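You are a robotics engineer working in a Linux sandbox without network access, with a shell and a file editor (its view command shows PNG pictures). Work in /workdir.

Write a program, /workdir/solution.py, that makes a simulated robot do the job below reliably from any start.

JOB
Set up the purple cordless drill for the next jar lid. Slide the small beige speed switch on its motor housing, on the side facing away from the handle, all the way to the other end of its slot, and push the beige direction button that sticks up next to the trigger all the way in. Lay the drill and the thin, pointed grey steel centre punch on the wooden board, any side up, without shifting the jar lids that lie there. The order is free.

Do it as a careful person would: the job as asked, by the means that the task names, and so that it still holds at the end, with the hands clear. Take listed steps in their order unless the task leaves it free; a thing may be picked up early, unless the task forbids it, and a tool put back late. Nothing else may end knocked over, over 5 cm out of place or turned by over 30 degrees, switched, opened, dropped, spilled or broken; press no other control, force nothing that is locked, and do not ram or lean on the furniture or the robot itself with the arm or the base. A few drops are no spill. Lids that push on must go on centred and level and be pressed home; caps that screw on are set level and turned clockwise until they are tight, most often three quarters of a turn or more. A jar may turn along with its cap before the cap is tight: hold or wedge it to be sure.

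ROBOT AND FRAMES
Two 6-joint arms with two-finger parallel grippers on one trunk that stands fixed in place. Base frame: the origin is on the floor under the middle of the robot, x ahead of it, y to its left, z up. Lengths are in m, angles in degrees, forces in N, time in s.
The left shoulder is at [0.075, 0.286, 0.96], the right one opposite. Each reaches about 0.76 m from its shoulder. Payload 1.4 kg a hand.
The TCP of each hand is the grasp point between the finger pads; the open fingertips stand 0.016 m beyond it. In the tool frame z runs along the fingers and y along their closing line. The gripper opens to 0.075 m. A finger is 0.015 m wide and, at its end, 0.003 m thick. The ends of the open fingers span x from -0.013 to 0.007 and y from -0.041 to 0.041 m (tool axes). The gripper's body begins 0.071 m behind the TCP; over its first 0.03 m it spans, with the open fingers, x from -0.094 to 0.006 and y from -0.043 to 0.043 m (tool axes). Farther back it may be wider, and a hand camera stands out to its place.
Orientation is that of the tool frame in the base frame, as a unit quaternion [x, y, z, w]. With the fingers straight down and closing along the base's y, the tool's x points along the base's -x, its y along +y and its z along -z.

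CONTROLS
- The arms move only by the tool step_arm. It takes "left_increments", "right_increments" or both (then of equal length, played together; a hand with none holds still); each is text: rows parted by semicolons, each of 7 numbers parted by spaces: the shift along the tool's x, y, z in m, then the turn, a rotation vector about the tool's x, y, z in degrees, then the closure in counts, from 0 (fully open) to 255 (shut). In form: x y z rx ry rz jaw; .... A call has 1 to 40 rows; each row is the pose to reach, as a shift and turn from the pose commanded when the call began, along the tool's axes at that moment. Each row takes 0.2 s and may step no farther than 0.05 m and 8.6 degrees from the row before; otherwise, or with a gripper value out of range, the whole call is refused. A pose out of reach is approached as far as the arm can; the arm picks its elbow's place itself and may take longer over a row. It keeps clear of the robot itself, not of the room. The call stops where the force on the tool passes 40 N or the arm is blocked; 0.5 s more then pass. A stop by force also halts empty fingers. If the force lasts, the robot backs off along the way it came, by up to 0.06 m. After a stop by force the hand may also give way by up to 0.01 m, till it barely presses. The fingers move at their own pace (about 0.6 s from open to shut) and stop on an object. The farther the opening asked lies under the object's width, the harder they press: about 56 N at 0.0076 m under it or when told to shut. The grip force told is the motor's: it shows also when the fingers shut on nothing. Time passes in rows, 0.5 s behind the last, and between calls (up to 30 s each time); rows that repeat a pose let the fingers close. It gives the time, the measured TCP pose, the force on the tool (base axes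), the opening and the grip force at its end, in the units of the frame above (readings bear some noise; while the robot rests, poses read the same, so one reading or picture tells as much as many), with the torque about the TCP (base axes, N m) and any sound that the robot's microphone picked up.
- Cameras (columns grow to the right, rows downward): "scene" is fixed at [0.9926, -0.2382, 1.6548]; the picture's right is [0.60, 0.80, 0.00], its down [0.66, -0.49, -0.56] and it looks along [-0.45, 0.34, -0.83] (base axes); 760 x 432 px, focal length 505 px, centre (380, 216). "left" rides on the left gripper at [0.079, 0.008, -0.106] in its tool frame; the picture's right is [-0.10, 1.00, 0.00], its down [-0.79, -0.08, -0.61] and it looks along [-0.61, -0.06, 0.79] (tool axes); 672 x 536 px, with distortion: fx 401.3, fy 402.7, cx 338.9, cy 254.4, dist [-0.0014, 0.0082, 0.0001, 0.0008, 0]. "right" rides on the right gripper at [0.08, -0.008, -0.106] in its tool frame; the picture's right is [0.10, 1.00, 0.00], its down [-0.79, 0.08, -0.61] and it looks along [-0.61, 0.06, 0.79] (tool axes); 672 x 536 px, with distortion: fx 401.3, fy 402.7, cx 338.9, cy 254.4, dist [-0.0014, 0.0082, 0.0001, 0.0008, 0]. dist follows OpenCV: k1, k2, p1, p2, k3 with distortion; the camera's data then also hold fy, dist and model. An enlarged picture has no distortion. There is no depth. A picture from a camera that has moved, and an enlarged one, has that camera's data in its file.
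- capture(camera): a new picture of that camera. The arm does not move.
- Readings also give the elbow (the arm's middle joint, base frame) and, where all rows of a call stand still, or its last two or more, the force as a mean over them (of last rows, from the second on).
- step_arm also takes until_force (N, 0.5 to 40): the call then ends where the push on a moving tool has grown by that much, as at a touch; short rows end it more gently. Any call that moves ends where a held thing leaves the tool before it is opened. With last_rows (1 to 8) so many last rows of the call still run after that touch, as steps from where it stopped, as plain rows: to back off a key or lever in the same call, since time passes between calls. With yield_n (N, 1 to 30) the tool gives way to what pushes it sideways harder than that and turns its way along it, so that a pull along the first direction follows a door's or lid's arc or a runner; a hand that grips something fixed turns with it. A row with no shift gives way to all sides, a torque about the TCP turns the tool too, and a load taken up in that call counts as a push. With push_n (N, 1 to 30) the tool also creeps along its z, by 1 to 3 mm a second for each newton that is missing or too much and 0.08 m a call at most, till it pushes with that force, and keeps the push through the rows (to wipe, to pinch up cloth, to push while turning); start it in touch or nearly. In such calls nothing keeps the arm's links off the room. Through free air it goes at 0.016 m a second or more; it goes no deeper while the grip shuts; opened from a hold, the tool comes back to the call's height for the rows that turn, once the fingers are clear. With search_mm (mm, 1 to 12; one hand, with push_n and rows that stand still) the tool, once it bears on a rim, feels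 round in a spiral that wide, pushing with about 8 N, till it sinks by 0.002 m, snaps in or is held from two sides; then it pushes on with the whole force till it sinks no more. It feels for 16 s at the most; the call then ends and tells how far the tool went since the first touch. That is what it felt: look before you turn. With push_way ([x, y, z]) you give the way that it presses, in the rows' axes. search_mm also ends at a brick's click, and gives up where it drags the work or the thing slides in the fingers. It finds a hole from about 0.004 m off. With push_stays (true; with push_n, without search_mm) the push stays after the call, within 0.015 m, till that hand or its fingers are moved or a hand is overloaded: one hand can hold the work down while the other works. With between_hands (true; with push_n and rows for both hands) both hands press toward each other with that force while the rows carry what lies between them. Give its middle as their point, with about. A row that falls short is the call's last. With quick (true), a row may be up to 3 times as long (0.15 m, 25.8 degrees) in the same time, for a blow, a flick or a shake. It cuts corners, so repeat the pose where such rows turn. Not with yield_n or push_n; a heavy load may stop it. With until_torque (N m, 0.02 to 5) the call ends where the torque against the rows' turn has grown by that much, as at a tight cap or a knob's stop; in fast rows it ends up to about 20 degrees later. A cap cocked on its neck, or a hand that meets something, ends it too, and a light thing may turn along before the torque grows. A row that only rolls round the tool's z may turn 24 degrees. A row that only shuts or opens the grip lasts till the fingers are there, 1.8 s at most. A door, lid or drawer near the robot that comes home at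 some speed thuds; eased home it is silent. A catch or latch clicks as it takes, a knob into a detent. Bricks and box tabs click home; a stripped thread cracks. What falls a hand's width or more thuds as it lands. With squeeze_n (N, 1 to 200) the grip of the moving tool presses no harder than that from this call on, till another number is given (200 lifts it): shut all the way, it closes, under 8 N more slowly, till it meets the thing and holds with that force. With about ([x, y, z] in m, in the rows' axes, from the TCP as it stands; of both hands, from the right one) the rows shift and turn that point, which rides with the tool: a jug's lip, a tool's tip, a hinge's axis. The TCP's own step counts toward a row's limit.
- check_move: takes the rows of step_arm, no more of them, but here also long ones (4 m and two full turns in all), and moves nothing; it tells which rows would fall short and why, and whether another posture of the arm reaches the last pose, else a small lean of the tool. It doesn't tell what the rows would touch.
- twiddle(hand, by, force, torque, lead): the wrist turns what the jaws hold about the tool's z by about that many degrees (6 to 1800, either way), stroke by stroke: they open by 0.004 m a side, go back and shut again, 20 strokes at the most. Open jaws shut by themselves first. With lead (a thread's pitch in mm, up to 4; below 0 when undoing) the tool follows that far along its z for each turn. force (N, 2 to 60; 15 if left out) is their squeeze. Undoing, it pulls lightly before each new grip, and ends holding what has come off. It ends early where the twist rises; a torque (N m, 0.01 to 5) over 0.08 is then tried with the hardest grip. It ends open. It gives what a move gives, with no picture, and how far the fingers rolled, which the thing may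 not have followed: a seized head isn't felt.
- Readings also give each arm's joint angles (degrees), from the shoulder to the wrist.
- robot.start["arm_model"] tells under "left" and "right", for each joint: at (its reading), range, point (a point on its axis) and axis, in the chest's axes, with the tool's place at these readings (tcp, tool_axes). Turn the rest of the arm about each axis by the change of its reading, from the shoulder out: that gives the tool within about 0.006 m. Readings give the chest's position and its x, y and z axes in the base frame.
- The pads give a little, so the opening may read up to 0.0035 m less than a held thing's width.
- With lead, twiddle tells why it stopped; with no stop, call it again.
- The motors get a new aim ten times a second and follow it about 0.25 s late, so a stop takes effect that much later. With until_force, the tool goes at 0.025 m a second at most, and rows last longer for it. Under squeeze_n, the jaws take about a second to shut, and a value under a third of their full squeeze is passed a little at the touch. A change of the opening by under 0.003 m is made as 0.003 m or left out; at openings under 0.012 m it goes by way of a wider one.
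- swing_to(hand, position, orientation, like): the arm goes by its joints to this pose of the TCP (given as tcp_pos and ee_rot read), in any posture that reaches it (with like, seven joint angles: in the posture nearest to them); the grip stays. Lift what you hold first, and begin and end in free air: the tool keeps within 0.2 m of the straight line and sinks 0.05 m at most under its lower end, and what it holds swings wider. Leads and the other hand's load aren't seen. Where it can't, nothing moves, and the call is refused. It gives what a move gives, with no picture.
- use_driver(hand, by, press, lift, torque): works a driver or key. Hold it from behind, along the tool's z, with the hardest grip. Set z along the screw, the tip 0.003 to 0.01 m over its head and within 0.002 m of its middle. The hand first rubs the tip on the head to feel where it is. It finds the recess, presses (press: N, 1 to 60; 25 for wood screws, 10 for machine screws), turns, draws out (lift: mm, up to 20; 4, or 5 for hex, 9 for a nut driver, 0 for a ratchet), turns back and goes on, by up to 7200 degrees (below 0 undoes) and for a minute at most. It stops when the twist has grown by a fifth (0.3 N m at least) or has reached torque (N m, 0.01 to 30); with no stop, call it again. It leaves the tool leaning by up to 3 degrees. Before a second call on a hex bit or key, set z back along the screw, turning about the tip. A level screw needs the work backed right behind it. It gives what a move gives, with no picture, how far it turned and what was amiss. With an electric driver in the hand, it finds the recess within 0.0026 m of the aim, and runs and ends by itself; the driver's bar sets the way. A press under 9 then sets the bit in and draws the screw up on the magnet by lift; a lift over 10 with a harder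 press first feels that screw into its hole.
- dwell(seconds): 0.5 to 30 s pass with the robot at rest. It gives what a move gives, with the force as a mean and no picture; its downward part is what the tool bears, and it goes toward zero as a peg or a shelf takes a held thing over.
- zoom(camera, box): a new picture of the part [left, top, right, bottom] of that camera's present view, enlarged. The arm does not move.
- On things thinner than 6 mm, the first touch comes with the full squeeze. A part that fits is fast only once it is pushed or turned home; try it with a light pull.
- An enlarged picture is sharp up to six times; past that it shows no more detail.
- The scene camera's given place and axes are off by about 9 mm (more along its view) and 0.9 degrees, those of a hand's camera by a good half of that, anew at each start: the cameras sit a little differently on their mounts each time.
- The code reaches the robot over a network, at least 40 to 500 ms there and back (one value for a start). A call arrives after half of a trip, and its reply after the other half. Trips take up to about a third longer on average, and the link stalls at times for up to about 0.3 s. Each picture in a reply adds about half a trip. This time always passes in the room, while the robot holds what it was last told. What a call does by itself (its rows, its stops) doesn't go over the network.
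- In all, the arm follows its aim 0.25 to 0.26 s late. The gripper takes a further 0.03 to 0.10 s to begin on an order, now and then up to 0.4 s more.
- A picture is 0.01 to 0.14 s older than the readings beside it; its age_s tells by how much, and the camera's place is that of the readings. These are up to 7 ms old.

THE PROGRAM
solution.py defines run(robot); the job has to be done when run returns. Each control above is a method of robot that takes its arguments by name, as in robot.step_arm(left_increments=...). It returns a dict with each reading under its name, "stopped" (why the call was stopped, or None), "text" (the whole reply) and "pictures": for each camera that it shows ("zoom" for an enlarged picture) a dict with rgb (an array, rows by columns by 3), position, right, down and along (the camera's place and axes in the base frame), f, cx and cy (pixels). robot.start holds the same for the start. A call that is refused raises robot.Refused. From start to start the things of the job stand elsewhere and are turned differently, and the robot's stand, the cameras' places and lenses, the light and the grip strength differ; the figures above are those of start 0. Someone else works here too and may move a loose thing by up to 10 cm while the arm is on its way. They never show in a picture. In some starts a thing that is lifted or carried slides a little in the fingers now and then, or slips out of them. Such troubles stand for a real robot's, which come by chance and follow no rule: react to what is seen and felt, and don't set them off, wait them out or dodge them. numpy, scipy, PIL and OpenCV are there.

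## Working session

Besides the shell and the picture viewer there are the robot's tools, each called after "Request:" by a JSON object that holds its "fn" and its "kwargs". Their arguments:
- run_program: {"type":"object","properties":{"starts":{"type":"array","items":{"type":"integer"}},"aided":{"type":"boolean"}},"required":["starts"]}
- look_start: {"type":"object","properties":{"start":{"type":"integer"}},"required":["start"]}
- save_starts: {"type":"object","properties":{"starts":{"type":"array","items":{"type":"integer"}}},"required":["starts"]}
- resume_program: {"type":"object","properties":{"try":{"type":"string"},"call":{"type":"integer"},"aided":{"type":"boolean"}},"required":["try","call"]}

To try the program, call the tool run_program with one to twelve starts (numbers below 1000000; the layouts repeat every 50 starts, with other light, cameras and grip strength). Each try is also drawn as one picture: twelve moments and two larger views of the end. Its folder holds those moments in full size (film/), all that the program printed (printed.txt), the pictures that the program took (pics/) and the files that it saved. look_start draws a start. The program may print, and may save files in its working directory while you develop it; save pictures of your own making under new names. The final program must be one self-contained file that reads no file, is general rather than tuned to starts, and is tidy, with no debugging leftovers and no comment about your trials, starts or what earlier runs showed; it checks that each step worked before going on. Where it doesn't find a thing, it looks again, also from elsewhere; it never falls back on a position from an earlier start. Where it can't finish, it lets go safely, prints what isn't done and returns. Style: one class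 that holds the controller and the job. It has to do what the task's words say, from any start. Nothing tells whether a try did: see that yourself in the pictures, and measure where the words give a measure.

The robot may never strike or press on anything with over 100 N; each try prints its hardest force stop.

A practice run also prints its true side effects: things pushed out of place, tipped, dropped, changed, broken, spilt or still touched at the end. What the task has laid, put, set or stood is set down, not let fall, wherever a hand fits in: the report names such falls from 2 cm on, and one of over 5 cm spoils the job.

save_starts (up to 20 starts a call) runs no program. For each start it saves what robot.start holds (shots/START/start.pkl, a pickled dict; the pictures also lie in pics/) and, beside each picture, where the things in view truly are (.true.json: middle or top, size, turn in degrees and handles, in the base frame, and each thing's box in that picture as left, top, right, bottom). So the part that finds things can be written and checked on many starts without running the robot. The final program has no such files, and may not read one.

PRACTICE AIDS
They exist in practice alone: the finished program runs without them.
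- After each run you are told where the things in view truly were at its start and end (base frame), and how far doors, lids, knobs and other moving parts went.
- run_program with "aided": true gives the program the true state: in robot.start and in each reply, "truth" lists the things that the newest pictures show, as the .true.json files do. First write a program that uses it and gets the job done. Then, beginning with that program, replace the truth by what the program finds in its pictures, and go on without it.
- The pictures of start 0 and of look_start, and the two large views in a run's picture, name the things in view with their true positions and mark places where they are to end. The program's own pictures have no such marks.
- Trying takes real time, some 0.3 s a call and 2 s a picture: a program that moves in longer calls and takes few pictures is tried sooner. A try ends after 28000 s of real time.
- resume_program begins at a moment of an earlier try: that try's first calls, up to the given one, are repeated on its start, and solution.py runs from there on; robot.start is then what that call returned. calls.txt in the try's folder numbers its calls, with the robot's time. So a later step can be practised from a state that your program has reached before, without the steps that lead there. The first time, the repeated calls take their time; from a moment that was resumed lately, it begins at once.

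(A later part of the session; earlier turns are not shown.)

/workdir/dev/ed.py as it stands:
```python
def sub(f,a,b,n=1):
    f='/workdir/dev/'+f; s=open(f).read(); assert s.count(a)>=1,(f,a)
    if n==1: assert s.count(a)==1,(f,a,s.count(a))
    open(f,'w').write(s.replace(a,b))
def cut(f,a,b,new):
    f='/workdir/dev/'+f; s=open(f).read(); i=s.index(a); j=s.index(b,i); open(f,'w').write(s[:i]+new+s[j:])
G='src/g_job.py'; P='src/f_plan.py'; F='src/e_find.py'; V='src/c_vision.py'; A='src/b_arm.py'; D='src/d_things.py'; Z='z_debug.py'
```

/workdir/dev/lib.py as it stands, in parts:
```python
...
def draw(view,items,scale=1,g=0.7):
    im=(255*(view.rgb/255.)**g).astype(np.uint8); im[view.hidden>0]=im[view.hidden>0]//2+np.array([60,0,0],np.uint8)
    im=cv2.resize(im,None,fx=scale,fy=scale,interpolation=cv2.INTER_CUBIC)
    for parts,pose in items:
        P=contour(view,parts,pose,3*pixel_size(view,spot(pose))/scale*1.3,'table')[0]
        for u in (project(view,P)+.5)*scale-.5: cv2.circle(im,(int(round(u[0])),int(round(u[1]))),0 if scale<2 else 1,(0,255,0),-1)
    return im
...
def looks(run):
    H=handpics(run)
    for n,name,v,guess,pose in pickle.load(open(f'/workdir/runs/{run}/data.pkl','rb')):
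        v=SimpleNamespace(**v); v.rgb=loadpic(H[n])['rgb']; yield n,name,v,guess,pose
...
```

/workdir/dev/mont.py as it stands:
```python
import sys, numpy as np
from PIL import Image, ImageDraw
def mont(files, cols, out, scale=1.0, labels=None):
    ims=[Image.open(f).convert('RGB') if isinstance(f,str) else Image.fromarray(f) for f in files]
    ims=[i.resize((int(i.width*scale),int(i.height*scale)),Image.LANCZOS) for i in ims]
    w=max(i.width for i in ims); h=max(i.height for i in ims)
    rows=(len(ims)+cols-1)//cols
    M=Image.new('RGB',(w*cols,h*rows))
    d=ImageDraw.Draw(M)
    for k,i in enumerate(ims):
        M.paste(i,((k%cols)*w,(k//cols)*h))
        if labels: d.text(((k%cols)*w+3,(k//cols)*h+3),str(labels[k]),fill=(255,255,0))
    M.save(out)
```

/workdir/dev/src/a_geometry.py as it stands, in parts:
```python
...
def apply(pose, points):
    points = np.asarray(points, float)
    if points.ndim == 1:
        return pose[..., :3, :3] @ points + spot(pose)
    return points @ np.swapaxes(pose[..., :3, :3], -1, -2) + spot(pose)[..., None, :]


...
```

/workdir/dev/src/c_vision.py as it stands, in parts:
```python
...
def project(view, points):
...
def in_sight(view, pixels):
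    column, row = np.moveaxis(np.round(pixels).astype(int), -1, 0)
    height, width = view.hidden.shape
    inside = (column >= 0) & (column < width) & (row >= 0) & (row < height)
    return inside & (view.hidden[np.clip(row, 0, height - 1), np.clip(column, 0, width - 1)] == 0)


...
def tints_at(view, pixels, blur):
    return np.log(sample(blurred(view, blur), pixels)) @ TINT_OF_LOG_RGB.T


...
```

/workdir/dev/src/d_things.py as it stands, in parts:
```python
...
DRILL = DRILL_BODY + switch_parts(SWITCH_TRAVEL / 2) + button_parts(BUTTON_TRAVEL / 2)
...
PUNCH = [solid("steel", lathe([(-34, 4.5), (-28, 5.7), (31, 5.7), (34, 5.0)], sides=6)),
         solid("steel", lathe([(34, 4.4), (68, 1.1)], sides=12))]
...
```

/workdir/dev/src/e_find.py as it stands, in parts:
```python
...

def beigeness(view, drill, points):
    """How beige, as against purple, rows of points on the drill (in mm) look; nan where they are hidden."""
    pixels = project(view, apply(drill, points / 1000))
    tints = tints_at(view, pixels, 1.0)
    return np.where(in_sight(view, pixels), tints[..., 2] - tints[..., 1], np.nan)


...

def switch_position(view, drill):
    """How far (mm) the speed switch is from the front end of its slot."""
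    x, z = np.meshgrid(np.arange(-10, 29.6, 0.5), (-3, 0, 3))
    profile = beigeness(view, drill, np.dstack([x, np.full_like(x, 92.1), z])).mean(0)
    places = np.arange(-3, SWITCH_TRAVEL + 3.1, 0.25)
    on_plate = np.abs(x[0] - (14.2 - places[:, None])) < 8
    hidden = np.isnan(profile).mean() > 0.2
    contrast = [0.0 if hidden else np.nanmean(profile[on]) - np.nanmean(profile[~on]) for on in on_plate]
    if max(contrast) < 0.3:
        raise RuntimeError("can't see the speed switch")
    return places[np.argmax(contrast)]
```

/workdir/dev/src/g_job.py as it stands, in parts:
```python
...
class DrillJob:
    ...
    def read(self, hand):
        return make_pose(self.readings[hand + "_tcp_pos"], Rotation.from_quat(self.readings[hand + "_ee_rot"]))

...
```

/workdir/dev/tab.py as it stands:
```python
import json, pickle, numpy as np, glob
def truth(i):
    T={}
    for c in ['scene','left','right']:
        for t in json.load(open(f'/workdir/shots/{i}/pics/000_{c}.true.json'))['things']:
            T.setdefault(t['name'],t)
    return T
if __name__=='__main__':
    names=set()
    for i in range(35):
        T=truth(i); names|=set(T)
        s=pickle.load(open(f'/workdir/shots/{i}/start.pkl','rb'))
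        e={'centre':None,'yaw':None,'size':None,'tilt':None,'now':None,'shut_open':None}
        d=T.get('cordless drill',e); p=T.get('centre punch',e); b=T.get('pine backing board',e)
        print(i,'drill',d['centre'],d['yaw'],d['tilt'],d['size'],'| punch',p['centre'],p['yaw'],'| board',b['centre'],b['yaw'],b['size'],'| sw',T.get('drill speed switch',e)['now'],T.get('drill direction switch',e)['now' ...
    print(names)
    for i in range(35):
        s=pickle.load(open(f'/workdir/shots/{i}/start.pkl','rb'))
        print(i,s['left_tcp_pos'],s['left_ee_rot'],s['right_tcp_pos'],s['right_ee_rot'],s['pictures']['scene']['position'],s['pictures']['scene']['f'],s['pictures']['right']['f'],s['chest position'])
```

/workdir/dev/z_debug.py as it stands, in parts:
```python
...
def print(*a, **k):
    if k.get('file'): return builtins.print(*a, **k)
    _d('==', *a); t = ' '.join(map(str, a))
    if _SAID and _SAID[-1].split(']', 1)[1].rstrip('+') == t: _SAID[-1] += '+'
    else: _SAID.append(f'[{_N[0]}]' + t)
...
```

Request:
{"fn": "run_program", "kwargs": {"starts": [4,1,32,19,7], "aided": true}}

```text
start 4: the program ran to its end; ended at 533 s after 235 calls; force stops 0; side effects: none; picture: runs/023_start4/film.png
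truly, at the start (base frame, m): drill speed switch middle [0.633, -0.249, 0.793], slid to 0.0 (shut 0.0, open 0.009); drill direction switch middle [0.682, -0.212, 0.797], slid to 0.004 (shut -0.004, open 0.004); cordless drill middle [0.707, -0.195, 0.793], turned 135.0 degrees; backing board top [0.609, 0.208, 0.793], turned 40.0 degrees; centre punch middle [0.53, -0.034, 0.765], turned 90.0 degrees; pine backing board middle [0.647, 0.241, 0.776], turned 40.0 degrees; chalk marker middle [0.389, 0.363, 0.768], turned -41.0 degrees; tall chalkboard sticker middle [0.304, 0.39, 0.761], turned -49.0 degrees; oval chalkboard sticker middle [0.257, 0.426, 0.761], turned -49.0 degrees; marker cap middle [0.422, 0.401, 0.768], turned -41.0 degrees; sticker card middle [0.332, 0.453, 0.76], turned -49.0 degrees; oval chalkboard sticker middle [0.293, 0.457, 0.761], turned -49.0 degrees
truly, at the end (base frame, m): drill speed switch middle [0.637, 0.11, 0.826], slid to 0.009 (shut 0.0, open 0.009); drill direction switch middle [0.587, 0.145, 0.822], slid to -0.004 (shut -0.004, open 0.004); cordless drill middle [0.567, 0.167, 0.826], turned -126.0 degrees; centre punch middle [0.634, 0.303, 0.798], turned -135.0 degrees; pine backing board middle [0.647, 0.241, 0.776], turned 40.0 degrees; binder cover middle [0.176, 0.644, 0.792], turned to -0.0 degrees (shut 0.0, open 100.0); punched card page middle [0.18, 0.641, 0.764], turned -39.0 degrees; ring binder middle [0.177, 0.643, 0.774], turned -39.0 degrees; oval chalkboard sticker middle [0.257, 0.426, 0.761], turned -49.0 degrees; oval chalkboard sticker middle [0.293, 0.457, 0.761], turned -49.0 degrees; binder spine middle [0.108, 0.699, 0.776], turned to -0.0 degrees (shut 0.0, open 88.0); sticker card middle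 [0.332, 0.453, 0.76], turned -49.0 degrees; long chalkboard sticker middle [0.347, 0.464, 0.761], turned -49.0 degrees; tall chalkboard sticker middle [0.304, 0.39, 0.761], turned -49.0 degrees; square chalkboard sticker middle [0.36, 0.516, 0.761], turned -49.0 degrees; oval chalkboard sticker middle [0.398, 0.47, 0.761], turned -49.0 degrees
truly, parts that move: drill speed switch slides from 0 (shut) to 9 (open) mm: 0 at the start, 0 to 9 on the way, 9 at the end; drill direction switch slides from -4 (shut) to 4 (open) mm: 4 at the start, -4 to 4 on the way, -4 at the end; binder cover turns from 0 (shut) to 100 (open) degrees: -0 at the start, -0 to -0 on the way, -0 at the end; binder spine turns from 0 (shut) to 88 (open) degrees: -0 at the start, -0 to -0 on the way, -0 at the end; drill chuck turns from 0 (shut) to 360 (open) degrees: -0 at the start, -0 to -0 on the way, -0 at the end; drill trigger slides from 0 (shut) to 7 (open) mm: -0 at the start, -0 to -0 on the way, -0 at the end
[10]punch l0 c10 [31]Trouble: the left hand stays 15 mm off its aim. [40]punch l0 c10 [72]drill r180 c7 [97]drill r-102 c8 [125]press [132]Trouble: the drill isn't where it was seen. [141]press [169]slide [212]drill l78 c6 [235]The job is done. cpu 96

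start 1: the program ran to its end; ended at 343 s after 163 calls; force stops 0; side effects: none; picture: runs/023_start1/film.png
truly, at the start (base frame, m): drill speed switch middle [0.527, -0.214, 0.793], slid to 0.0 (shut 0.0, open 0.009); cordless drill middle [0.601, -0.16, 0.793], turned 135.0 degrees; backing board top [0.446, 0.253, 0.793], turned -37.0 degrees; centre punch middle [0.202, 0.034, 0.765], turned -50.0 degrees; pine backing board middle [0.487, 0.223, 0.776], turned -37.0 degrees; screw band middle [0.515, 0.151, 0.801], turned 24.0 degrees; drilled jar lid middle [0.515, 0.151, 0.796], turned 24.0 degrees; chalk marker middle [0.283, 0.398, 0.768], turned -41.0 degrees; drill chuck middle [0.489, -0.134, 0.793], turned to -0.0 degrees (shut 0.0, open 360.0); tall chalkboard sticker middle [0.198, 0.425, 0.761], turned -49.0 degrees; marker cap middle [0.316, 0.437, 0.768], turned -41.0 degrees
truly, at the end (base frame, m): drill speed switch middle [0.432, 0.37, 0.826], slid to 0.009 (shut 0.0, open 0.009); drill direction switch middle [0.411, 0.313, 0.822], slid to -0.004 (shut -0.004, open 0.004); cordless drill middle [0.395, 0.288, 0.826], turned -21.0 degrees; backing board top [0.446, 0.253, 0.793], turned -37.0 degrees; centre punch middle [0.491, 0.249, 0.798], turned 32.0 degrees; pine backing board middle [0.487, 0.223, 0.776], turned -37.0 degrees; oval chalkboard sticker middle [0.187, 0.492, 0.761], turned -49.0 degrees; oval chalkboard sticker middle [0.151, 0.461, 0.761], turned -49.0 degrees; sticker card middle [0.226, 0.488, 0.76], turned -49.0 degrees; long chalkboard sticker middle [0.241, 0.5, 0.761], turned -49.0 degrees; binder cover middle [0.07, 0.679, 0.792], turned to -0.0 degrees (shut 0.0, open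 100.0); square chalkboard sticker middle [0.254, 0.551, 0.761], turned -49.0 degrees; tall chalkboard sticker middle [0.198, 0.425, 0.761], turned -49.0 degrees; oval chalkboard sticker middle [0.292, 0.506, 0.761], turned -49.0 degrees; punched card page middle [0.074, 0.676, 0.764], turned -39.0 degrees; ring binder middle [0.071, 0.679, 0.774], turned -39.0 degrees
truly, parts that move: drill speed switch slides from 0 (shut) to 9 (open) mm: 0 at the start, 0 to 9 on the way, 9 at the end; drill chuck turns from 0 (shut) to 360 (open) degrees: -0 at the start, -0.1 to -0 on the way, -0.1 at the end; binder cover turns from 0 (shut) to 100 (open) degrees: -0 at the start, -0 to -0 on the way, -0 at the end; drill trigger slides from 0 (shut) to 7 (open) mm: -0 at the start, -0 to -0 on the way, -0 at the end; drill direction switch slides from -4 (shut) to 4 (open) mm: 4 at the start, -4 to 4 on the way, -4 at the end
[10]punch l180 c12 [47]drill r-102 c8 [71]press [97]slide [138]drill l78 c8 [163]The job is done. cpu 43

start 32: the program ran to its end; ended at 387 s after 186 calls; force stops 0; side effects: none; picture: runs/023_start32/film.png
truly, at the start (base frame, m): drill speed switch middle [0.598, -0.284, 0.793], slid to 0.0 (shut 0.0, open 0.009); drill direction switch middle [0.647, -0.247, 0.797], slid to 0.004 (shut -0.004, open 0.004); cordless drill middle [0.672, -0.23, 0.793], turned 135.0 degrees; backing board top [0.554, 0.037, 0.793], turned 128.0 degrees; centre punch middle [0.258, 0.021, 0.765], turned 13.0 degrees; pine backing board middle [0.522, 0.075, 0.776], turned 128.0 degrees; screw band middle [0.376, 0.159, 0.801], turned -157.0 degrees; pilot-holed jar lid middle [0.376, 0.159, 0.796], turned -157.0 degrees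; drill chuck middle [0.56, -0.204, 0.793], turned to -0.0 degrees (shut 0.0, open 360.0); screw band middle [0.513, 0.152, 0.801], turned -171.0 degrees; drilled jar lid middle [0.513, 0.152, 0.796], turned -171.0 degrees; chalk marker middle [0.354, 0.328, 0.768], turned -41.0 degrees; drill trigger middle [0.648, -0.222, 0.793], slid to -0.0 (shut 0.0, open 0.007)
truly, at the end (base frame, m): cordless drill middle [0.58, 0.002, 0.826], turned -94.0 degrees; backing board top [0.554, 0.037, 0.793], turned 128.0 degrees; centre punch middle [0.43, 0.063, 0.798], turned 78.0 degrees; pine backing board middle [0.522, 0.075, 0.776], turned 128.0 degrees
truly, parts that move: drill speed switch slides from 0 (shut) to 9 (open) mm: 0 at the start, 0 to 9 on the way, 9 at the end; drill direction switch slides from -4 (shut) to 4 (open) mm: 4 at the start, -4 to 4 on the way, -4 at the end; drill chuck turns from 0 (shut) to 360 (open) degrees: -0 at the start, -0.1 to -0 on the way, -0.1 at the end; drill trigger slides from 0 (shut) to 7 (open) mm: -0 at the start, -0 to -0 on the way, -0 at the end; clippers handle turns from 0 (shut) to 20 (open) degrees: 20 at the start, 20 to 20 on the way, 20 at the end
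[9]punch l180 c8 [43]drill r180 c6 [72]drill r-102 c7 [95]press [118]slide [160]drill l78 c7 [186]The job is done. cpu 53

start 19: the program ran to its end; ended at 1172 s after 836 calls; force stops 0; side effects: none; picture: runs/023_start19/film.png
truly, at the start (base frame, m): drill speed switch middle [0.222, -0.524, 0.793], slid to 0.0 (shut 0.0, open 0.009); drill direction switch middle [0.283, -0.532, 0.797], slid to 0.004 (shut -0.004, open 0.004); cordless drill middle [0.312, -0.538, 0.793], turned 90.0 degrees; backing board top [0.59, -0.172, 0.793], turned -106.0 degrees; centre punch middle [0.201, -0.058, 0.765], turned 92.0 degrees; pine backing board middle [0.577, -0.22, 0.776], turned -106.0 degrees; drill chuck middle [0.251, -0.441, 0.793], turned to -0.0 degrees (shut 0.0, open 360.0); chalk marker middle [0.482, 0.081, 0.768], turned -86.0 degrees; drill trigger middle [0.301, -0.515, 0.793], slid to -0.0 (shut 0.0, open 0.007); tall chalkboard sticker middle [0.441, 0.16, 0.761], turned -94.0 degrees; screw band middle [0.52, -0.272, 0.801], turned -44.0 degrees; drilled jar lid middle [0.52, -0.272, 0.796], turned -44.0 degrees; marker cap middle [0.532, 0.085, 0.768], turned -86.0 degrees; oval chalkboard sticker middle [0.433, 0.22, 0.761], turned -94.0 degrees; battery pack middle [0.409, -0.544, 0.793], turned 90.0 degrees; sticker card middle [0.505, 0.185, 0.76], turned -94.0 degrees
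truly, at the end (base frame, m): drill speed switch middle [0.222, -0.524, 0.793], slid to 0.0 (shut 0.0, open 0.009); drill direction switch middle [0.283, -0.532, 0.797], slid to 0.004 (shut -0.004, open 0.004); cordless drill middle [0.312, -0.538, 0.793], turned 90.0 degrees; backing board top [0.59, -0.172, 0.793], turned -106.0 degrees; centre punch middle [0.179, -0.06, 0.765], turned 90.0 degrees; pine backing board middle [0.577, -0.22, 0.776], turned -106.0 degrees; chalk marker middle [0.482, 0.081, 0.768], turned -86.0 degrees; tall chalkboard sticker middle [0.441, 0.16, 0.761], turned -94.0 degrees; marker cap middle [0.532, 0.085, 0.768], turned -86.0 degrees; sticker card middle [0.505, 0.185, 0.76], turned -94.0 degrees; long chalkboard sticker middle [0.524, 0.183, 0.761], turned -94.0 degrees; drill chuck middle [0.251, -0.441, 0.793], turned to -0.0 degrees (shut 0.0, open 360.0); screw band middle [0.52, -0.272, 0.801], turned -44.0 degrees; drilled jar lid middle [0.52, -0.272, 0.796], turned -44.0 degrees; oval chalkboard sticker middle [0.564, 0.151, 0.761], turned -94.0 degrees; drill trigger middle [0.301, -0.515, 0.793], slid to -0.0 (shut 0.0, open 0.007)
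truly, parts that move: drill speed switch slides from 0 (shut) to 9 (open) mm: 0 at the start, 0 to 0 on the way, 0 at the end; drill direction switch slides from -4 (shut) to 4 (open) mm: 4 at the start, 4 to 4 on the way, 4 at the end; drill chuck turns from 0 (shut) to 360 (open) degrees: -0 at the start, -0 to -0 on the way, -0 at the end; drill trigger slides from 0 (shut) to 7 (open) mm: -0 at the start, -0 to -0 on the way, -0 at the end; binder rings turns from 0 (shut) to 35 (open) degrees: -0 at the start, -0 to -0 on the way, -0 at the end; binder cover turns from 0 (shut) to 100 (open) degrees: -0 at the start, -0 to -0 on the way, -0 at the end; binder spine turns from 0 (shut) to 88 (open) degrees: -0 at the start, -0 to -0 on the way, -0 at the end
[41]punch r180 c17 [63]Trouble: the fingers missed the punch. [102]punch r180 c18 [109]Trouble: an arm couldn't follow its way. [148]punch r180 c20 [152]Trouble: the punch isn't where it was seen. [191]punch l0 c20 [206]Trouble: the fingers missed the punch. [245]punch r180 c21 [249]Trouble: the punch isn't where it was seen. [288]punch r180 c21 [292]Trouble: the punch isn't where it was seen. [331]punch r180 c21 [338]Trouble: an arm couldn't follow its way. [377]punch l0 c22 [384]Trouble: an arm couldn't follow its way. [423]punch r180 c22 [427]Trouble: the punch isn't where it was seen. [466]punch r180 c22 [470]Trouble: the punch isn't where it was seen. [509]punch r180 c23 [515]Trouble: the punch isn't where it was seen. [554]punch r180 c23 [561]Trouble: an arm couldn't follow its way. [600]punch r180 c23 [604]Trouble: the punch isn't where it was seen. [643]punch l0 c24 [650]Trouble: the punch isn't where it was seen. [689]punch r180 c24 [693]Trouble: the punch isn't where it was seen. [732]punch r180 c24 [736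]Trouble: the punch isn't where it was seen. [775]punch r180 c24 [780]Trouble: an arm couldn't follow its way. [819]punch l0 c24 [835]Trouble: the fingers missed the punch. [836]Not done: slide the speed switch, push the direction button, lay the drill on the board, lay the punch on the board. cpu 146

start 7: the program ran to its end; ended at 514 s after 247 calls; force stops 0; side effects: none; picture: runs/023_start7/film.png
truly, at the start (base frame, m): drill speed switch middle [0.598, -0.214, 0.793], slid to 0.0 (shut 0.0, open 0.009); drill direction switch middle [0.647, -0.176, 0.797], slid to 0.004 (shut -0.004, open 0.004); cordless drill middle [0.672, -0.16, 0.793], turned 135.0 degrees; backing board top [0.62, 0.179, 0.793], turned 34.0 degrees; centre punch middle [0.402, 0.014, 0.765], turned 158.0 degrees; pine backing board middle [0.661, 0.208, 0.776], turned 34.0 degrees; drill chuck middle [0.56, -0.134, 0.793], turned to -0.0 degrees (shut 0.0, open 360.0); drill trigger middle [0.648, -0.151, 0.793], slid to -0.0 (shut 0.0, open 0.007)
truly, at the end (base frame, m): cordless drill middle [0.57, 0.145, 0.826], turned -135.0 degrees; backing board top [0.62, 0.179, 0.793], turned 35.0 degrees; centre punch middle [0.639, 0.275, 0.798], turned -176.0 degrees; pine backing board middle [0.661, 0.208, 0.776], turned 35.0 degrees
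truly, parts that move: drill speed switch slides from 0 (shut) to 9 (open) mm: 0 at the start, 0 to 9 on the way, 9 at the end; drill direction switch slides from -4 (shut) to 4 (open) mm: 4 at the start, -4 to 4 on the way, -4 at the end; drill chuck turns from 0 (shut) to 360 (open) degrees: -0 at the start, -0.1 to -0 on the way, -0.1 at the end; drill trigger slides from 0 (shut) to 7 (open) mm: -0 at the start, -0 to -0 on the way, -0 at the end; clippers handle turns from 0 (shut) to 20 (open) degrees: 20 at the start, 20 to 20 on the way, 20 at the end; binder cover turns from 0 (shut) to 100 (open) degrees: -0 at the start, -0 to -0 on the way, -0 at the end
[9]punch l0 c8 [45]drill r180 c6 [79]drill r-102 c8 [105]press [150]Trouble: the direction button didn't go in. [159]press [174]slide [221]drill l78 c7 [247]The job is done. cpu 80
```

```bash
cd /workdir; sed -n '/^== punch/,/^== Trouble/p' runs/023_start4/detail.txt | head -48 | cut -c1-170; sed -n '/^== press/,/^== Trouble/p' runs/023_start4/detail.txt | head -20 | cut -c1-170
```

```text
== punch l0 c10
   s0 t38>38 up54 to [606 270 798] -50
  travel
  # 11 l at [262  21 924] err [2 1 4] [1 0 0] F [1.7, 0.4, 1.6] w 0.075   
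  # 12 capture left D=([707, -195, 793], 135.0, 90) P=([530, -34, 765], 90.0, 0) B=([647, 241, 776], 40.0, 0) sw=0.0 bt=0.004
  tips q 0.69 [-0.3  4.3  3.1]
  travel
  # 13 l at [259  59 918] err [-1 -1 -2] [-1  0  0] F [3.6, -4.2, 1.7] w 0.075   
  # 14 capture left D=([707, -195, 793], 135.0, 90) P=([530, -34, 765], 90.0, 0) B=([647, 241, 776], 40.0, 0) sw=0.0 bt=0.004
  tips q 0.63 [-0.2  4.2  3.7]
  travel
  # 15 l at [221  60 919] err [ 1  0 -1] [-1  0  0] F [2.8, -1.7, 0.6] w 0.075   
  # 16 capture left D=([707, -195, 793], 135.0, 90) P=([530, -34, 765], 90.0, 0) B=([647, 241, 776], 40.0, 0) sw=0.0 bt=0.004
  tips q 0.62 [-0.4  4.4  3.2]
  travel
  # 17 l at [219  99 919] err [-1 -1 -1] [-1  0  0] F [1.8, -4.0, 1.3] w 0.075   
  # 18 capture left D=([707, -195, 793], 135.0, 90) P=([530, -34, 765], 90.0, 0) B=([647, 241, 776], 40.0, 0) sw=0.0 bt=0.004
  tips q 0.66 [-0.6  4.4  3.3]
  travel
  # 19 l at [526  46 858] err [-3  0  3] [0 0 0] F [-10.0, 2.5, -0.7] w 0.075   
  # 21 l at [531  45 858] err [ 3 -2  3] [-1  0  1] F [-5.9, 1.3, -0.5] w 0.036   
  # 22 capture left D=([707, -195, 793], 135.0, 90) P=([530, -34, 765], 90.0, 0) B=([647, 241, 776], 40.0, 0) sw=0.0 bt=0.004 tr=-0.0
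  fit punch q 0.68 seen 1.00 moved [ 11 -23   0] [ 0.1 -0.  -4.9] at [539 -40 765]
  # 23 l at [546  -6 808] err [ 4  5 -3] [0 0 0] F [-7.6, 3.3, 0.7] w 0.036   
  # 24 l at [538 -11 801] err [ -4   0 -10] [1 0 0] F [4.2, -2.0, -0.4] w 0.036   
  # 25 l at [539 -11 809] err [-3  0 -3] [0 0 0] F [-6.8, 3.3, -0.6] w 0.036   
  # 26 l at [544 -12 821] err [ 2 -2  9] [-1  0  1] F [-5.5, 2.7, -0.3] w 0.036   
  # 27 capture left D=([707, -195, 793], 135.0, 90) P=([530, -34, 765], 90.0, 0) B=([647, 241, 776], 40.0, 0) sw=0.0 bt=0.004 tr=-0.0
  fit punch q 0.63 seen 1.00 moved [1 6 0] [-0.  -0.  -0.3] at [540 -34 765]
  # 28 l at [533 -26 785] err [-7  6 -5] [ 2  1 -1] F [3.3, -0.4, 3.6] w 0.036   
  # 29 l at [533 -26 784] err [-8  7 -6] [ 2  1 -2] F [-2.0, 1.7, 6.9] w 0.036   
  # 30 l at [533 -27 783] err [-7  5 -7] [ 2  0 -2] F [0.7, 2.8, 11.4] w 0.0357   
  # 31 l at [531 -30 780] err [-10   2 -10] [ 2  0 -2] F [0.0, 2.6, 15.7] w 0.0357   
== Trouble: the left hand stays 15 mm off its aim.
== punch l0 c10
   s0 t30>30 up30 to [617 295 798] 40
  travel
  # 41 l at [504  21 870] err [0 2 6] [-1  0  0] F [-7.8, 4.2, -0.1] w 0.075   
  # 43 l at [504  20 863] err [-1  1 -1] [0 0 0] F [-5.5, 2.8, 0.3] w 0.036   
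  # 44 capture left D=([707, -195, 793], 135.0, 90) P=([523, -31, 765], 101.0, 30) B=([647, 241, 776], 40.0, 0) sw=0.0 bt=0.004 tr=-0.0
  fit punch q 0.77 seen 1.00 moved [15 -6  0] [-0.  -0.  -5.6] at [530 -36 765]
  # 45 l at [532 -14 815] err [ 4  0 -1] [ 0 -1  0] F [-11.3, 6.3, -0.3] w 0.036   
  # 46 l at [529 -15 814] err [ 1 -1 -2] [0 0 0] F [-0.9, 0.6, -0.2] w 0.036   
  # 47 capture left D=([707, -195, 793], 135.0, 90) P=([523, -31, 765], 101.0, 30) B=([647, 241, 776], 40.0, 0) sw=0.0 bt=0.004 tr=-0.0
  fit punch q 0.75 seen 1.00 moved [-4  2  0] [-0.1 -0.  -0.3] at [526 -33 765]
  # 48 l at [524 -33 794] err [-3  1  3] [1 0 0] F [-12.5, 6.7, 1.1] w 0.036   
  # 49 l at [526 -35 792] err [ 0 -1  1] [0 0 0] F [-7.2, 4.2, 0.7] w 0.036   
  touch_down
== press
  travel
  # 126 l at [370  37 937] err [-2  1  2] [0 0 0] F [-6.2, 4.0, -3.0] w 0.075   
  # 128 l at [371  37 934] err [-1  0 -1] [0 0 0] F [-0.4, 1.5, -0.5] w 0.0   
  # 129 capture left D=([370, 62, 793], -158.0, 90) P=([634, 303, 798], -135.0, 30) B=([647, 241, 776], 40.0, 0) sw=0.0 bt=0.004 tr=-0.0
  fit drill q 0.48 seen 0.61 moved [  5 -12  -1] [-0.3 -2.2 -7.3] at [374  52 792]
  # 130 l at [373  23 884] err [ 5 -2  5] [ 1  0 -1] F [-0.3, 1.2, 1.9] w 0.0   
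  # 131 l at [368  26 876] err [ 0  0 -3] [0 0 0] F [5.7, -2.9, 0.9] w 0.0   
  # 132 capture left D=([370, 62, 793], -158.0, 90) P=([634, 303, 798], -135.0, 30) B=([647, 241, 776], 40.0, 0) sw=0.0 bt=0.004 tr=-0.0
  fit drill q 0.39 seen 0.65 moved [ 0 -1  3] [ 1.   0.7 -0.2] at [369  52 795]
== Trouble: the drill isn't where it was seen.
== press
  travel
  # 142 l at [372  39 937] err [0 2 2] [0 0 0] F [-5.9, 4.9, -3.6] w 0.075   
  # 144 l at [372  37 935] err [0 1 0] [0 0 0] F [-3.5, 3.9, -2.1] w 0.0   
  # 145 capture left D=([370, 62, 793], -158.0, 90) P=([634, 303, 798], -135.0, 30) B=([647, 241, 776], 40.0, 0) sw=0.0 bt=0.004 tr=-0.0
  fit drill q 0.48 seen 0.63 moved [ 14 -23   1] [-1.1 -3.2 -7.5] at [382  40 794]
  # 146 l at [377  13 883] err [ 2 -3  3] [-1  0  0] F [-2.6, 4.7, 0.4] w 0.0   
  # 147 l at [374  17 878] err [-1  0 -3] [0 0 0] F [0.7, -1.7, 1.7] w 0.0   
  # 148 capture left D=([370, 62, 793], -158.0, 90) P=([634, 303, 798], -135.0, 30) B=([647, 241, 776], 40.0, 0) sw=0.0 bt=0.004 tr=-0.0
```

```bash
cd /workdir && sed -n '/^== press/,/^== slide/p' runs/023_start7/detail.txt | grep -v "travel\|swing\|punch?" | cut -c1-170 | sed 's/P=.*sw=/sw=/' | head -110
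```

```text
== press
  # 106 l at [389   4 936] err [1 0 1] [0 0 0] F [-1.7, 1.2, -0.7] w 0.0749   
  # 108 l at [388   3 936] err [ 0 -1  1] [0 0 0] F [1.2, -1.7, 1.6] w 0.0   
  # 109 capture left D=([384, 35, 793], -154.0, 90) sw=0.0 bt=0.004 tr=-0.0
  fit drill q 0.53 seen 0.78 moved [3 3 0] [ 0.8 -0.5 -0.4] at [385  34 793]
  # 110 l at [390   4 883] err [ 0 -1  4] [0 0 0] F [-3.4, 4.8, 0.3] w 0.0   
  # 111 capture left D=([384, 35, 793], -154.0, 90) sw=0.0 bt=0.004 tr=-0.0
  fit drill q 0.53 seen 0.68 moved [-1 -1  0] [-0.1 -0.  -0.1] at [383  31 793]
  button up True
  # 112 l at [391   3 852] err [1 0 0] [0 0 0] F [-2.8, 2.9, 1.6] w 0.0   
  # 113 capture left D=([384, 35, 793], -154.0, 90) sw=0.0 bt=0.004 tr=-0.0
  fit drill q 0.64 seen 0.54 moved [0 0 0] [-0.1  0.2 -0. ] at [383  32 793]
  # 114 l at [389   4 840] err [0 0 1] [0 0 0] F [-2.4, 2.5, 1.2] w 0.0   
  # 115 l at [388   4 827] err [ 22 -13  36] [-5  5  0] F [0.5, -1.2, 15.2] w 0.0   
  # 116 l at [387   7 830] err [-3  3 -9] [1 0 0] F [-3.5, 3.5, -0.4] w 0.0   
  # 117 l at [386   8 865] err [ -3   4 -14] [2 0 0] F [-0.2, -0.3, -2.2] w 0.0   
  # 118 l at [389   3 879] err [-1 -1  0] [0 0 0] F [-1.1, 1.4, -2.2] w 0.0   
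  # 119 capture left D=([384, 35, 793], -154.0, 90) sw=0.0 bt=-0.004 tr=-0.0
  fit drill q 0.55 seen 0.67 moved [0 0 1] [-0.1 -0.4  0.2] at [384  32 794]
  button up True
  # 120 l at [392   1 863] err [ 3 -3 10] [-1  0  0] F [1.5, -2.5, 0.8] w 0.0   
  # 121 l at [390   3 857] err [ 1 -1  4] [0 0 0] F [0.3, -0.2, 1.8] w 0.0   
  # 122 l at [389   5 853] err [ 0  1 -1] [0 0 0] F [-2.3, 2.3, 1.0] w 0.0   
  # 123 capture left D=([384, 35, 793], -154.0, 90) sw=0.0 bt=-0.004 tr=-0.0
  fit drill q 0.65 seen 0.54 moved [ 1  0 -1] [ 0.1  0.3 -0. ] at [384  32 793]
  # 124 l at [390   4 841] err [0 0 1] [0 0 0] F [-0.8, 2.0, 1.5] w 0.0   
  # 125 l at [390   4 840] err [0 0 0] [0 0 0] F [-2.6, 2.0, 2.0] w 0.0   
  # 126 l at [389   3 826] err [ 35 -22  52] [-8  7  0] F [-0.6, -0.6, 19.8] w 0.0   
  # 127 l at [388   6 832] err [-2  2 -8] [1 0 0] F [-3.1, 2.1, -1.9] w 0.0   
  # 128 l at [389   7 866] err [ -2   3 -14] [2 0 0] F [0.8, -1.9, -2.1] w 0.0   
  # 129 l at [389   4 879] err [-1  0 -1] [0 0 0] F [-0.9, 1.3, -2.6] w 0.0   
  # 130 capture left D=([384, 35, 793], -154.0, 90) sw=0.0 bt=-0.004 tr=-0.0
  fit drill q 0.53 seen 0.67 moved [0 0 0] [-0.1 -0.1  0. ] at [384  32 793]
  button up True
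  # 131 l at [393   1 868] err [ 3 -3 14] [-2  0  0] F [1.2, -2.4, 2.6] w 0.0   
  # 132 l at [390   3 853] err [ 0 -1 -1] [0 0 0] F [-0.9, -0.2, 1.4] w 0.0   
  # 133 capture left D=([384, 35, 793], -154.0, 90) sw=0.0 bt=-0.004 tr=-0.0
  fit drill q 0.61 seen 0.53 moved [0 0 0] [ 0.1  0.3 -0.1] at [384  32 793]
  # 134 l at [389   4 840] err [-1  0  0] [0 0 0] F [-0.1, -0.9, 2.4] w 0.0   
  # 135 l at [390   4 840] err [0 1 0] [0 0 0] F [-0.3, -0.8, 2.1] w 0.0   
  # 136 l at [385   6 824] err [ 45 -28  66] [-10   9   1] F [-2.5, 1.7, 24.4] w 0.0   
  # 137 l at [388   7 832] err [-2  3 -8] [1 0 0] F [-5.3, 3.8, -0.7] w 0.0   
  # 138 l at [388   8 866] err [ -2   4 -13] [2 0 0] F [-1.8, 1.5, -2.1] w 0.0   
  # 139 l at [390   4 879] err [0 0 0] [0 0 0] F [0.3, 1.3, -2.5] w 0.0   
  # 140 capture left D=([384, 35, 793], -154.0, 90) sw=0.0 bt=-0.004 tr=-0.0
  fit drill q 0.56 seen 0.68 moved [0 0 0] [-0.  -0.2  0.1] at [384  32 793]
  button up True
  # 141 l at [392   1 863] err [ 2 -3 10] [-1  0  0] F [0.9, -1.2, 2.2] w 0.0   
  # 142 l at [391   3 858] err [ 1 -1  5] [-1  0  0] F [0.3, -0.9, 2.2] w 0.0   
  # 143 l at [389   4 852] err [-1  0 -1] [0 0 0] F [-3.2, 2.8, 0.9] w 0.0   
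  # 144 capture left D=([384, 35, 793], -154.0, 90) sw=0.0 bt=-0.004 tr=-0.0
  fit drill q 0.64 seen 0.54 moved [ 0 -1  0] [ 0.   0.1 -0.2] at [383  31 793]
  # 145 l at [390   4 840] err [0 0 0] [0 0 0] F [1.7, -0.7, 2.1] w 0.0   
  # 146 l at [383   7 819] err [ 58 -35  75] [-13  11   1] F [1.6, -0.8, 29.0] w 0.0   
  # 147 l at [387   7 833] err [-3  3 -7] [1 0 0] F [-1.8, 1.0, -1.1] w 0.0   
  # 148 l at [385   8 866] err [ -4   4 -14] [1 0 0] F [0.7, -0.9, -2.2] w 0.0   
  # 149 l at [391   2 880] err [ 1 -1  0] [0 0 0] F [5.6, -5.5, -1.3] w 0.0   
  # 150 capture left D=([384, 35, 793], -154.0, 90) sw=0.0 bt=-0.004 tr=-0.0
  fit drill q 0.54 seen 0.66 moved [1 1 0] [-0.1 -0.   0.1] at [384  32 793]
  button up True
== Trouble: the direction button didn't go in.
  withdraw
  # 151 l at [398  -4 988] err [ 7 -6  9] [-3  1  0] F [-3.8, 4.6, -3.9] w 0.0   
  # 154 l at [ 141  526 1030] err [-1  0  0] [0 0 0] F [-0.9, -4.9, -4.6] w 0.0   
  # 156 capture scene D=([384, 35, 793], -154.0, 90) sw=0.0 bt=-0.004
  board q 0.87 seen 0.81 [ 4 -4 -2]
SURVEY [('B', [658, 207, 793], 35), ('drill', [382, 32, 793], -154), ('punch', [615, 272, 798], 4)] lids 2
== press
  # 160 r at [386   6 938] err [-1  0  3] [-1  1  0] F [-6.4, -5.1, -2.6] w 0.0749   
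  # 162 r at [389   5 935] err [ 1 -1  0] [0 0 0] F [1.1, 0.0, 0.5] w 0.0   
  # 163 capture right D=([384, 35, 793], -154.0, 90) sw=0.0 bt=-0.004 tr=-0.0
  fit drill q 0.57 seen 0.67 moved [ 9 18  3] [ 3.  -1.7 -2.8] at [391  50 796]
  # 164 r at [393  15 878] err [ 2 -1 -2] [1 0 0] F [4.3, 3.4, 0.9] w 0.0   
  # 165 capture right D=([384, 35, 793], -154.0, 90) sw=0.0 bt=-0.004 tr=-0.0
  fit drill q 0.52 seen 0.61 moved [-1  2  2] [ 0.3  0.3 -0.1] at [385  45 796]
  button up False
  button up False
  withdraw
  # 166 r at [393  18 981] err [0 2 3] [-1  0  0] F [-5.8, -5.1, -2.9] w 0.0   
  # 169 r at [ 143 -524 1030] err [1 1 0] [0 0 0] F [-0.8, 5.2, -4.0] w 0.0   
  # 171 capture scene D=([384, 35, 793], -154.0, 90) sw=0.0 bt=-0.004
  board q 0.87 seen 0.81 [ 4 -4 -2]
SURVEY [('B', [658, 207, 793], 35), ('drill', [382, 32, 793], -154), ('punch', [615, 272, 798], 4)] lids 2
== slide
```

```bash
cd /workdir/dev && cat > t43.py <<'E'
exec(open('/workdir/dev/lib.py').read())
import sys
run=sys.argv[1]; want=[int(a) for a in sys.argv[2:]]; ims=[]
for n,name,v,guess,pose in looks(run):
    if n in want:
        c=project(v,apply(pose,np.array([6.4,28.8,21.5])/1000)).astype(int)
        im=(255*(v.rgb/255.)**0.7).astype(np.uint8); S=4; x0,y0=max(c[0]-75,0),max(c[1]-60,0)
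        im=cv2.resize(im[y0:y0+120,x0:x0+150],None,fx=S,fy=S,interpolation=cv2.INTER_CUBIC)
        x, y = np.meshgrid(np.linspace(2.5, 9, 6), np.linspace(26.5, 31, 4))
        for aside in (0,-16):
            pts=np.dstack([x + aside, y, np.full_like(x, 21.5)])
            print(n,aside,beigeness(v,pose,pts).round(2).tolist())
            for u in (project(v,apply(pose,pts/1000)).reshape(-1,2)-[x0,y0]+.5)*S: cv2.circle(im,(int(u[0]),int(u[1])),1,(0,255,0),-1)
        ims.append(im)
cv2.imwrite('/workdir/view/a.png',np.hstack(ims)[...,::-1])
E
python3 t43.py 023_start7 111 119 165
```

```text
111 0 [[0.1899999976158142, 0.20999999344348907, 0.25, 0.27000001072883606, 0.2800000011920929, 0.27000001072883606], [0.18000000715255737, 0.20000000298023224, 0.25999999046325684, 0.27000001072883606, 0.27000001072883606, 0.27000001072883606], [0.17000000178813934, 0.20000000298023224, 0.25, 0.25999999046325684, 0.27000001072883606, 0.2800000011920929], [0.1899999976158142, 0.2199999988079071, 0.25999999046325684, 0.25999999046325684, 0.25999999046325684, 0.25999999046325684]]
111 -16 [[-0.7799999713897705, -0.8299999833106995, -0.8500000238418579, -0.8500000238418579, -0.8500000238418579, -0.8600000143051147], [-0.800000011920929, -0.8199999928474426, -0.8299999833106995, -0.8600000143051147, -0.8500000238418579, -0.8799999952316284], [-0.800000011920929, -0.8100000023841858, -0.8399999737739563, -0.8399999737739563, -0.8500000238418579, -0.8500000238418579], [-0.8199999928474426, -0.8100000023841858, -0.8299999833106995, -0.8600000143051147, -0.8500000238418579, -0.8500000238418579]]
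119 0 [[-0.8899999856948853, -0.8799999952316284, -0.8199999928474426, -0.4000000059604645, -0.17000000178813934, -0.5299999713897705], [-0.9200000166893005, -0.8999999761581421, -0.6899999976158142, -0.10000000149011612, 0.12999999523162842, -0.2800000011920929], [-0.8999999761581421, -0.9100000262260437, -0.8700000047683716, -0.699999988079071, -0.36000001430511475, -0.6399999856948853], [-0.8500000238418579, -0.8700000047683716, -0.8700000047683716, -0.8799999952316284, -0.8700000047683716, -0.8899999856948853]]
119 -16 [[-0.7900000214576721, -0.8100000023841858, -0.8299999833106995, -0.8500000238418579, -0.8799999952316284, -0.8899999856948853], [-0.800000011920929, -0.8199999928474426, -0.8500000238418579, -0.8700000047683716, -0.8700000047683716, -0.8899999856948853], [-0.8100000023841858, -0.8299999833106995, -0.8600000143051147, -0.8500000238418579, -0.8500000238418579, -0.8799999952316284], [-0.8100000023841858, -0.8399999737739563, -0.8600000143051147, -0.8500000238418579, -0.8600000143051147, -0.8600000143051147]]
165 0 [[-0.8299999833106995, -0.800000011920929, -0.8100000023841858, -0.800000011920929, -0.6399999856948853, -0.14000000059604645], [-0.8700000047683716, -0.8399999737739563, -0.8299999833106995, -0.8299999833106995, -0.8199999928474426, -0.7400000095367432], [-0.8500000238418579, -0.8299999833106995, -0.8299999833106995, -0.8299999833106995, -0.7799999713897705, -0.7900000214576721], [-0.8100000023841858, -0.800000011920929, -0.7699999809265137, -0.7699999809265137, -0.7799999713897705, -0.7400000095367432]]
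165 -16 [[-0.6100000143051147, -0.6499999761581421, -0.6700000166893005, -0.7200000286102295, -0.75, -0.8100000023841858], [-0.6100000143051147, -0.6399999856948853, -0.699999988079071, -0.699999988079071, -0.7599999904632568, -0.7699999809265137], [-0.5899999737739563, -0.6600000262260437, -0.699999988079071, -0.7099999785423279, -0.7200000286102295, -0.7599999904632568], [-0.6200000047683716, -0.6700000166893005, -0.6800000071525574, -0.7400000095367432, -0.7300000190734863, -0.7699999809265137]]
```

View /workdir/view/a.png

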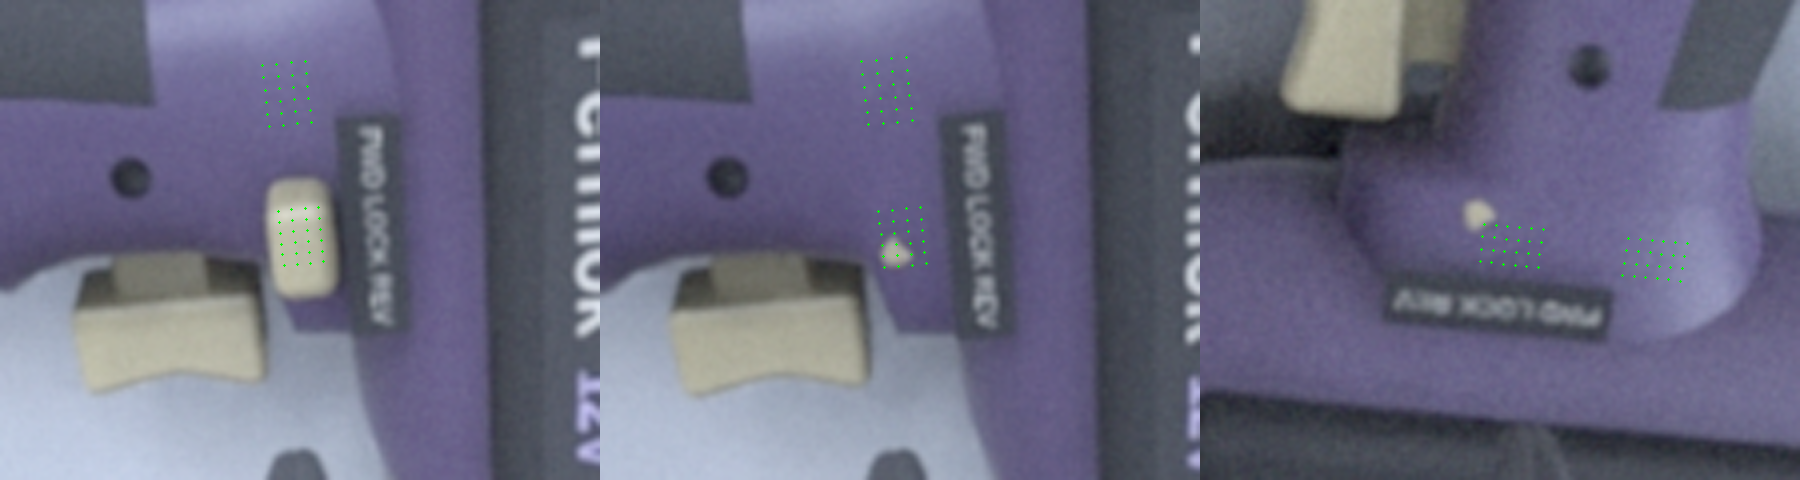

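```bash
cd /workdir/dev && cat >> lib.py <<'E'
def states(run):
    S={}
    for l in open(f'/workdir/runs/{run}/detail.txt'):
        if 'capture' in l: S[int(l.split()[1])]={k:float(v) for k,v in re.findall(r'(sw|bt|tr)=(\S+)',l)}
    return S
def phases(run):
    S={};p=None
    for l in open(f'/workdir/runs/{run}/detail.txt'):
        if l.startswith('=='): p=l.split()[1]
        if 'capture' in l: S[int(l.split()[1])]=p
    return S
def allruns(first=18): return [r for r in sorted(os.listdir('/workdir/runs')) if int(r[:3])>=first and os.path.exists(f'/workdir/runs/{r}/data.pkl')]
E
python3 - <<'E'
from ed import *
cut(F,'def beigeness(','def switch_position','''def drill_tints(view, drill, points):
    """How bright, and how beige as against purple, rows of points on the drill (in mm) look; nan where they are hidden."""
    pixels = project(view, apply(drill, points / 1000))
    tints = np.where(in_sight(view, pixels)[..., None], tints_at(view, pixels, 1.0), np.nan)
    return tints[..., 0], tints[..., 2] - tints[..., 1]


def button_area(view, drill):
    """How much (mm²) shows of the direction button, which sinks into the housing but for a corner when it is in."""
    x, y = np.meshgrid(np.arange(-1, 14.1), np.arange(24, 33.1))
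    button, housing = (np.array(drill_tints(view, drill, np.dstack([x + aside, y, np.full_like(x, 21.5)]))) for aside in (0, -16))
    if np.isnan(button).mean() > 0.2 or np.isnan(housing).all():
        raise RuntimeError("can't see the direction button")
    brighter, beiger = button - np.nanmedian(housing, (1, 2), keepdims=True)
    return np.sum((brighter > 0.1) & (beiger > 0.55))


''')
sub(F,"beigeness(view, drill, np.dstack([x, np.full_like(x, 92.1), z])).mean(0)","drill_tints(view, drill, np.dstack([x, np.full_like(x, 92.1), z]))[1].mean(0)")
E
cat > t44.py <<'E'
exec(open('/workdir/dev/lib.py').read())
import sys
for run in allruns(int(sys.argv[1])):
    S=states(run);Ph=phases(run);o=[]
    for n,name,v,guess,pose in looks(run):
        if name=='drill' and Ph[n].startswith('press'):
            try: a=button_area(v,pose)
            except RuntimeError: a='-'
            o.append(f"{'U' if S[n].get('bt',9)>0 else 'i'}{a}")
    if o: print(run,*o)
E
python3 t44.py 18
```

```text
018_start21 U74 U83 U- i6
019_start4 U47 U31 U3 i1
019_start40 U73 U69 U68 i6
019_start7 U45 U39 U33 i3
023_start1 U63 U72 U63 i6
023_start32 U61 U71 U- i4
023_start4 U47 U22 U94 U97 U- i7
023_start7 U77 U92 U- i9 i8 i7 i9 i8 i8 i8 i5 i6
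```

```bash
cd /workdir/dev && cat > t43.py <<'E'
exec(open('/workdir/dev/lib.py').read())
import sys
run=sys.argv[1]; want=[int(a) for a in sys.argv[2:]]; ims=[]
for n,name,v,guess,pose in looks(run):
    if n in want:
        ims.append(draw(v,[(DRILL if name=='drill' else PUNCH,pose)]))
        if name=='drill':
            x, y = np.meshgrid(np.arange(3, 10.1,2), np.arange(27, 31.1,2))
            print(n,[np.nanmedian(np.array(drill_tints(v,pose,np.dstack([x + aside, y, np.full_like(x, 24)]))),(1,2)).round(2) for aside in (0,-16)])
while len(ims)%3 and len(ims)>3: ims.append(ims[0]*0)
cv2.imwrite('/workdir/view/a.jpg',np.vstack([np.hstack(ims[i:i+3]) for i in range(0,len(ims),3)])[...,::-1])
E
python3 t43.py 023_start4 129 132 148
```

```text
129 [array([5.16, 0.42], dtype=float32), array([ 5.04, -0.38], dtype=float32)]
132 [array([5.06, 0.38], dtype=float32), array([ 4.99, -0.33], dtype=float32)]
148 [array([4.97, 0.46], dtype=float32), array([ 4.49, -0.67], dtype=float32)]
```

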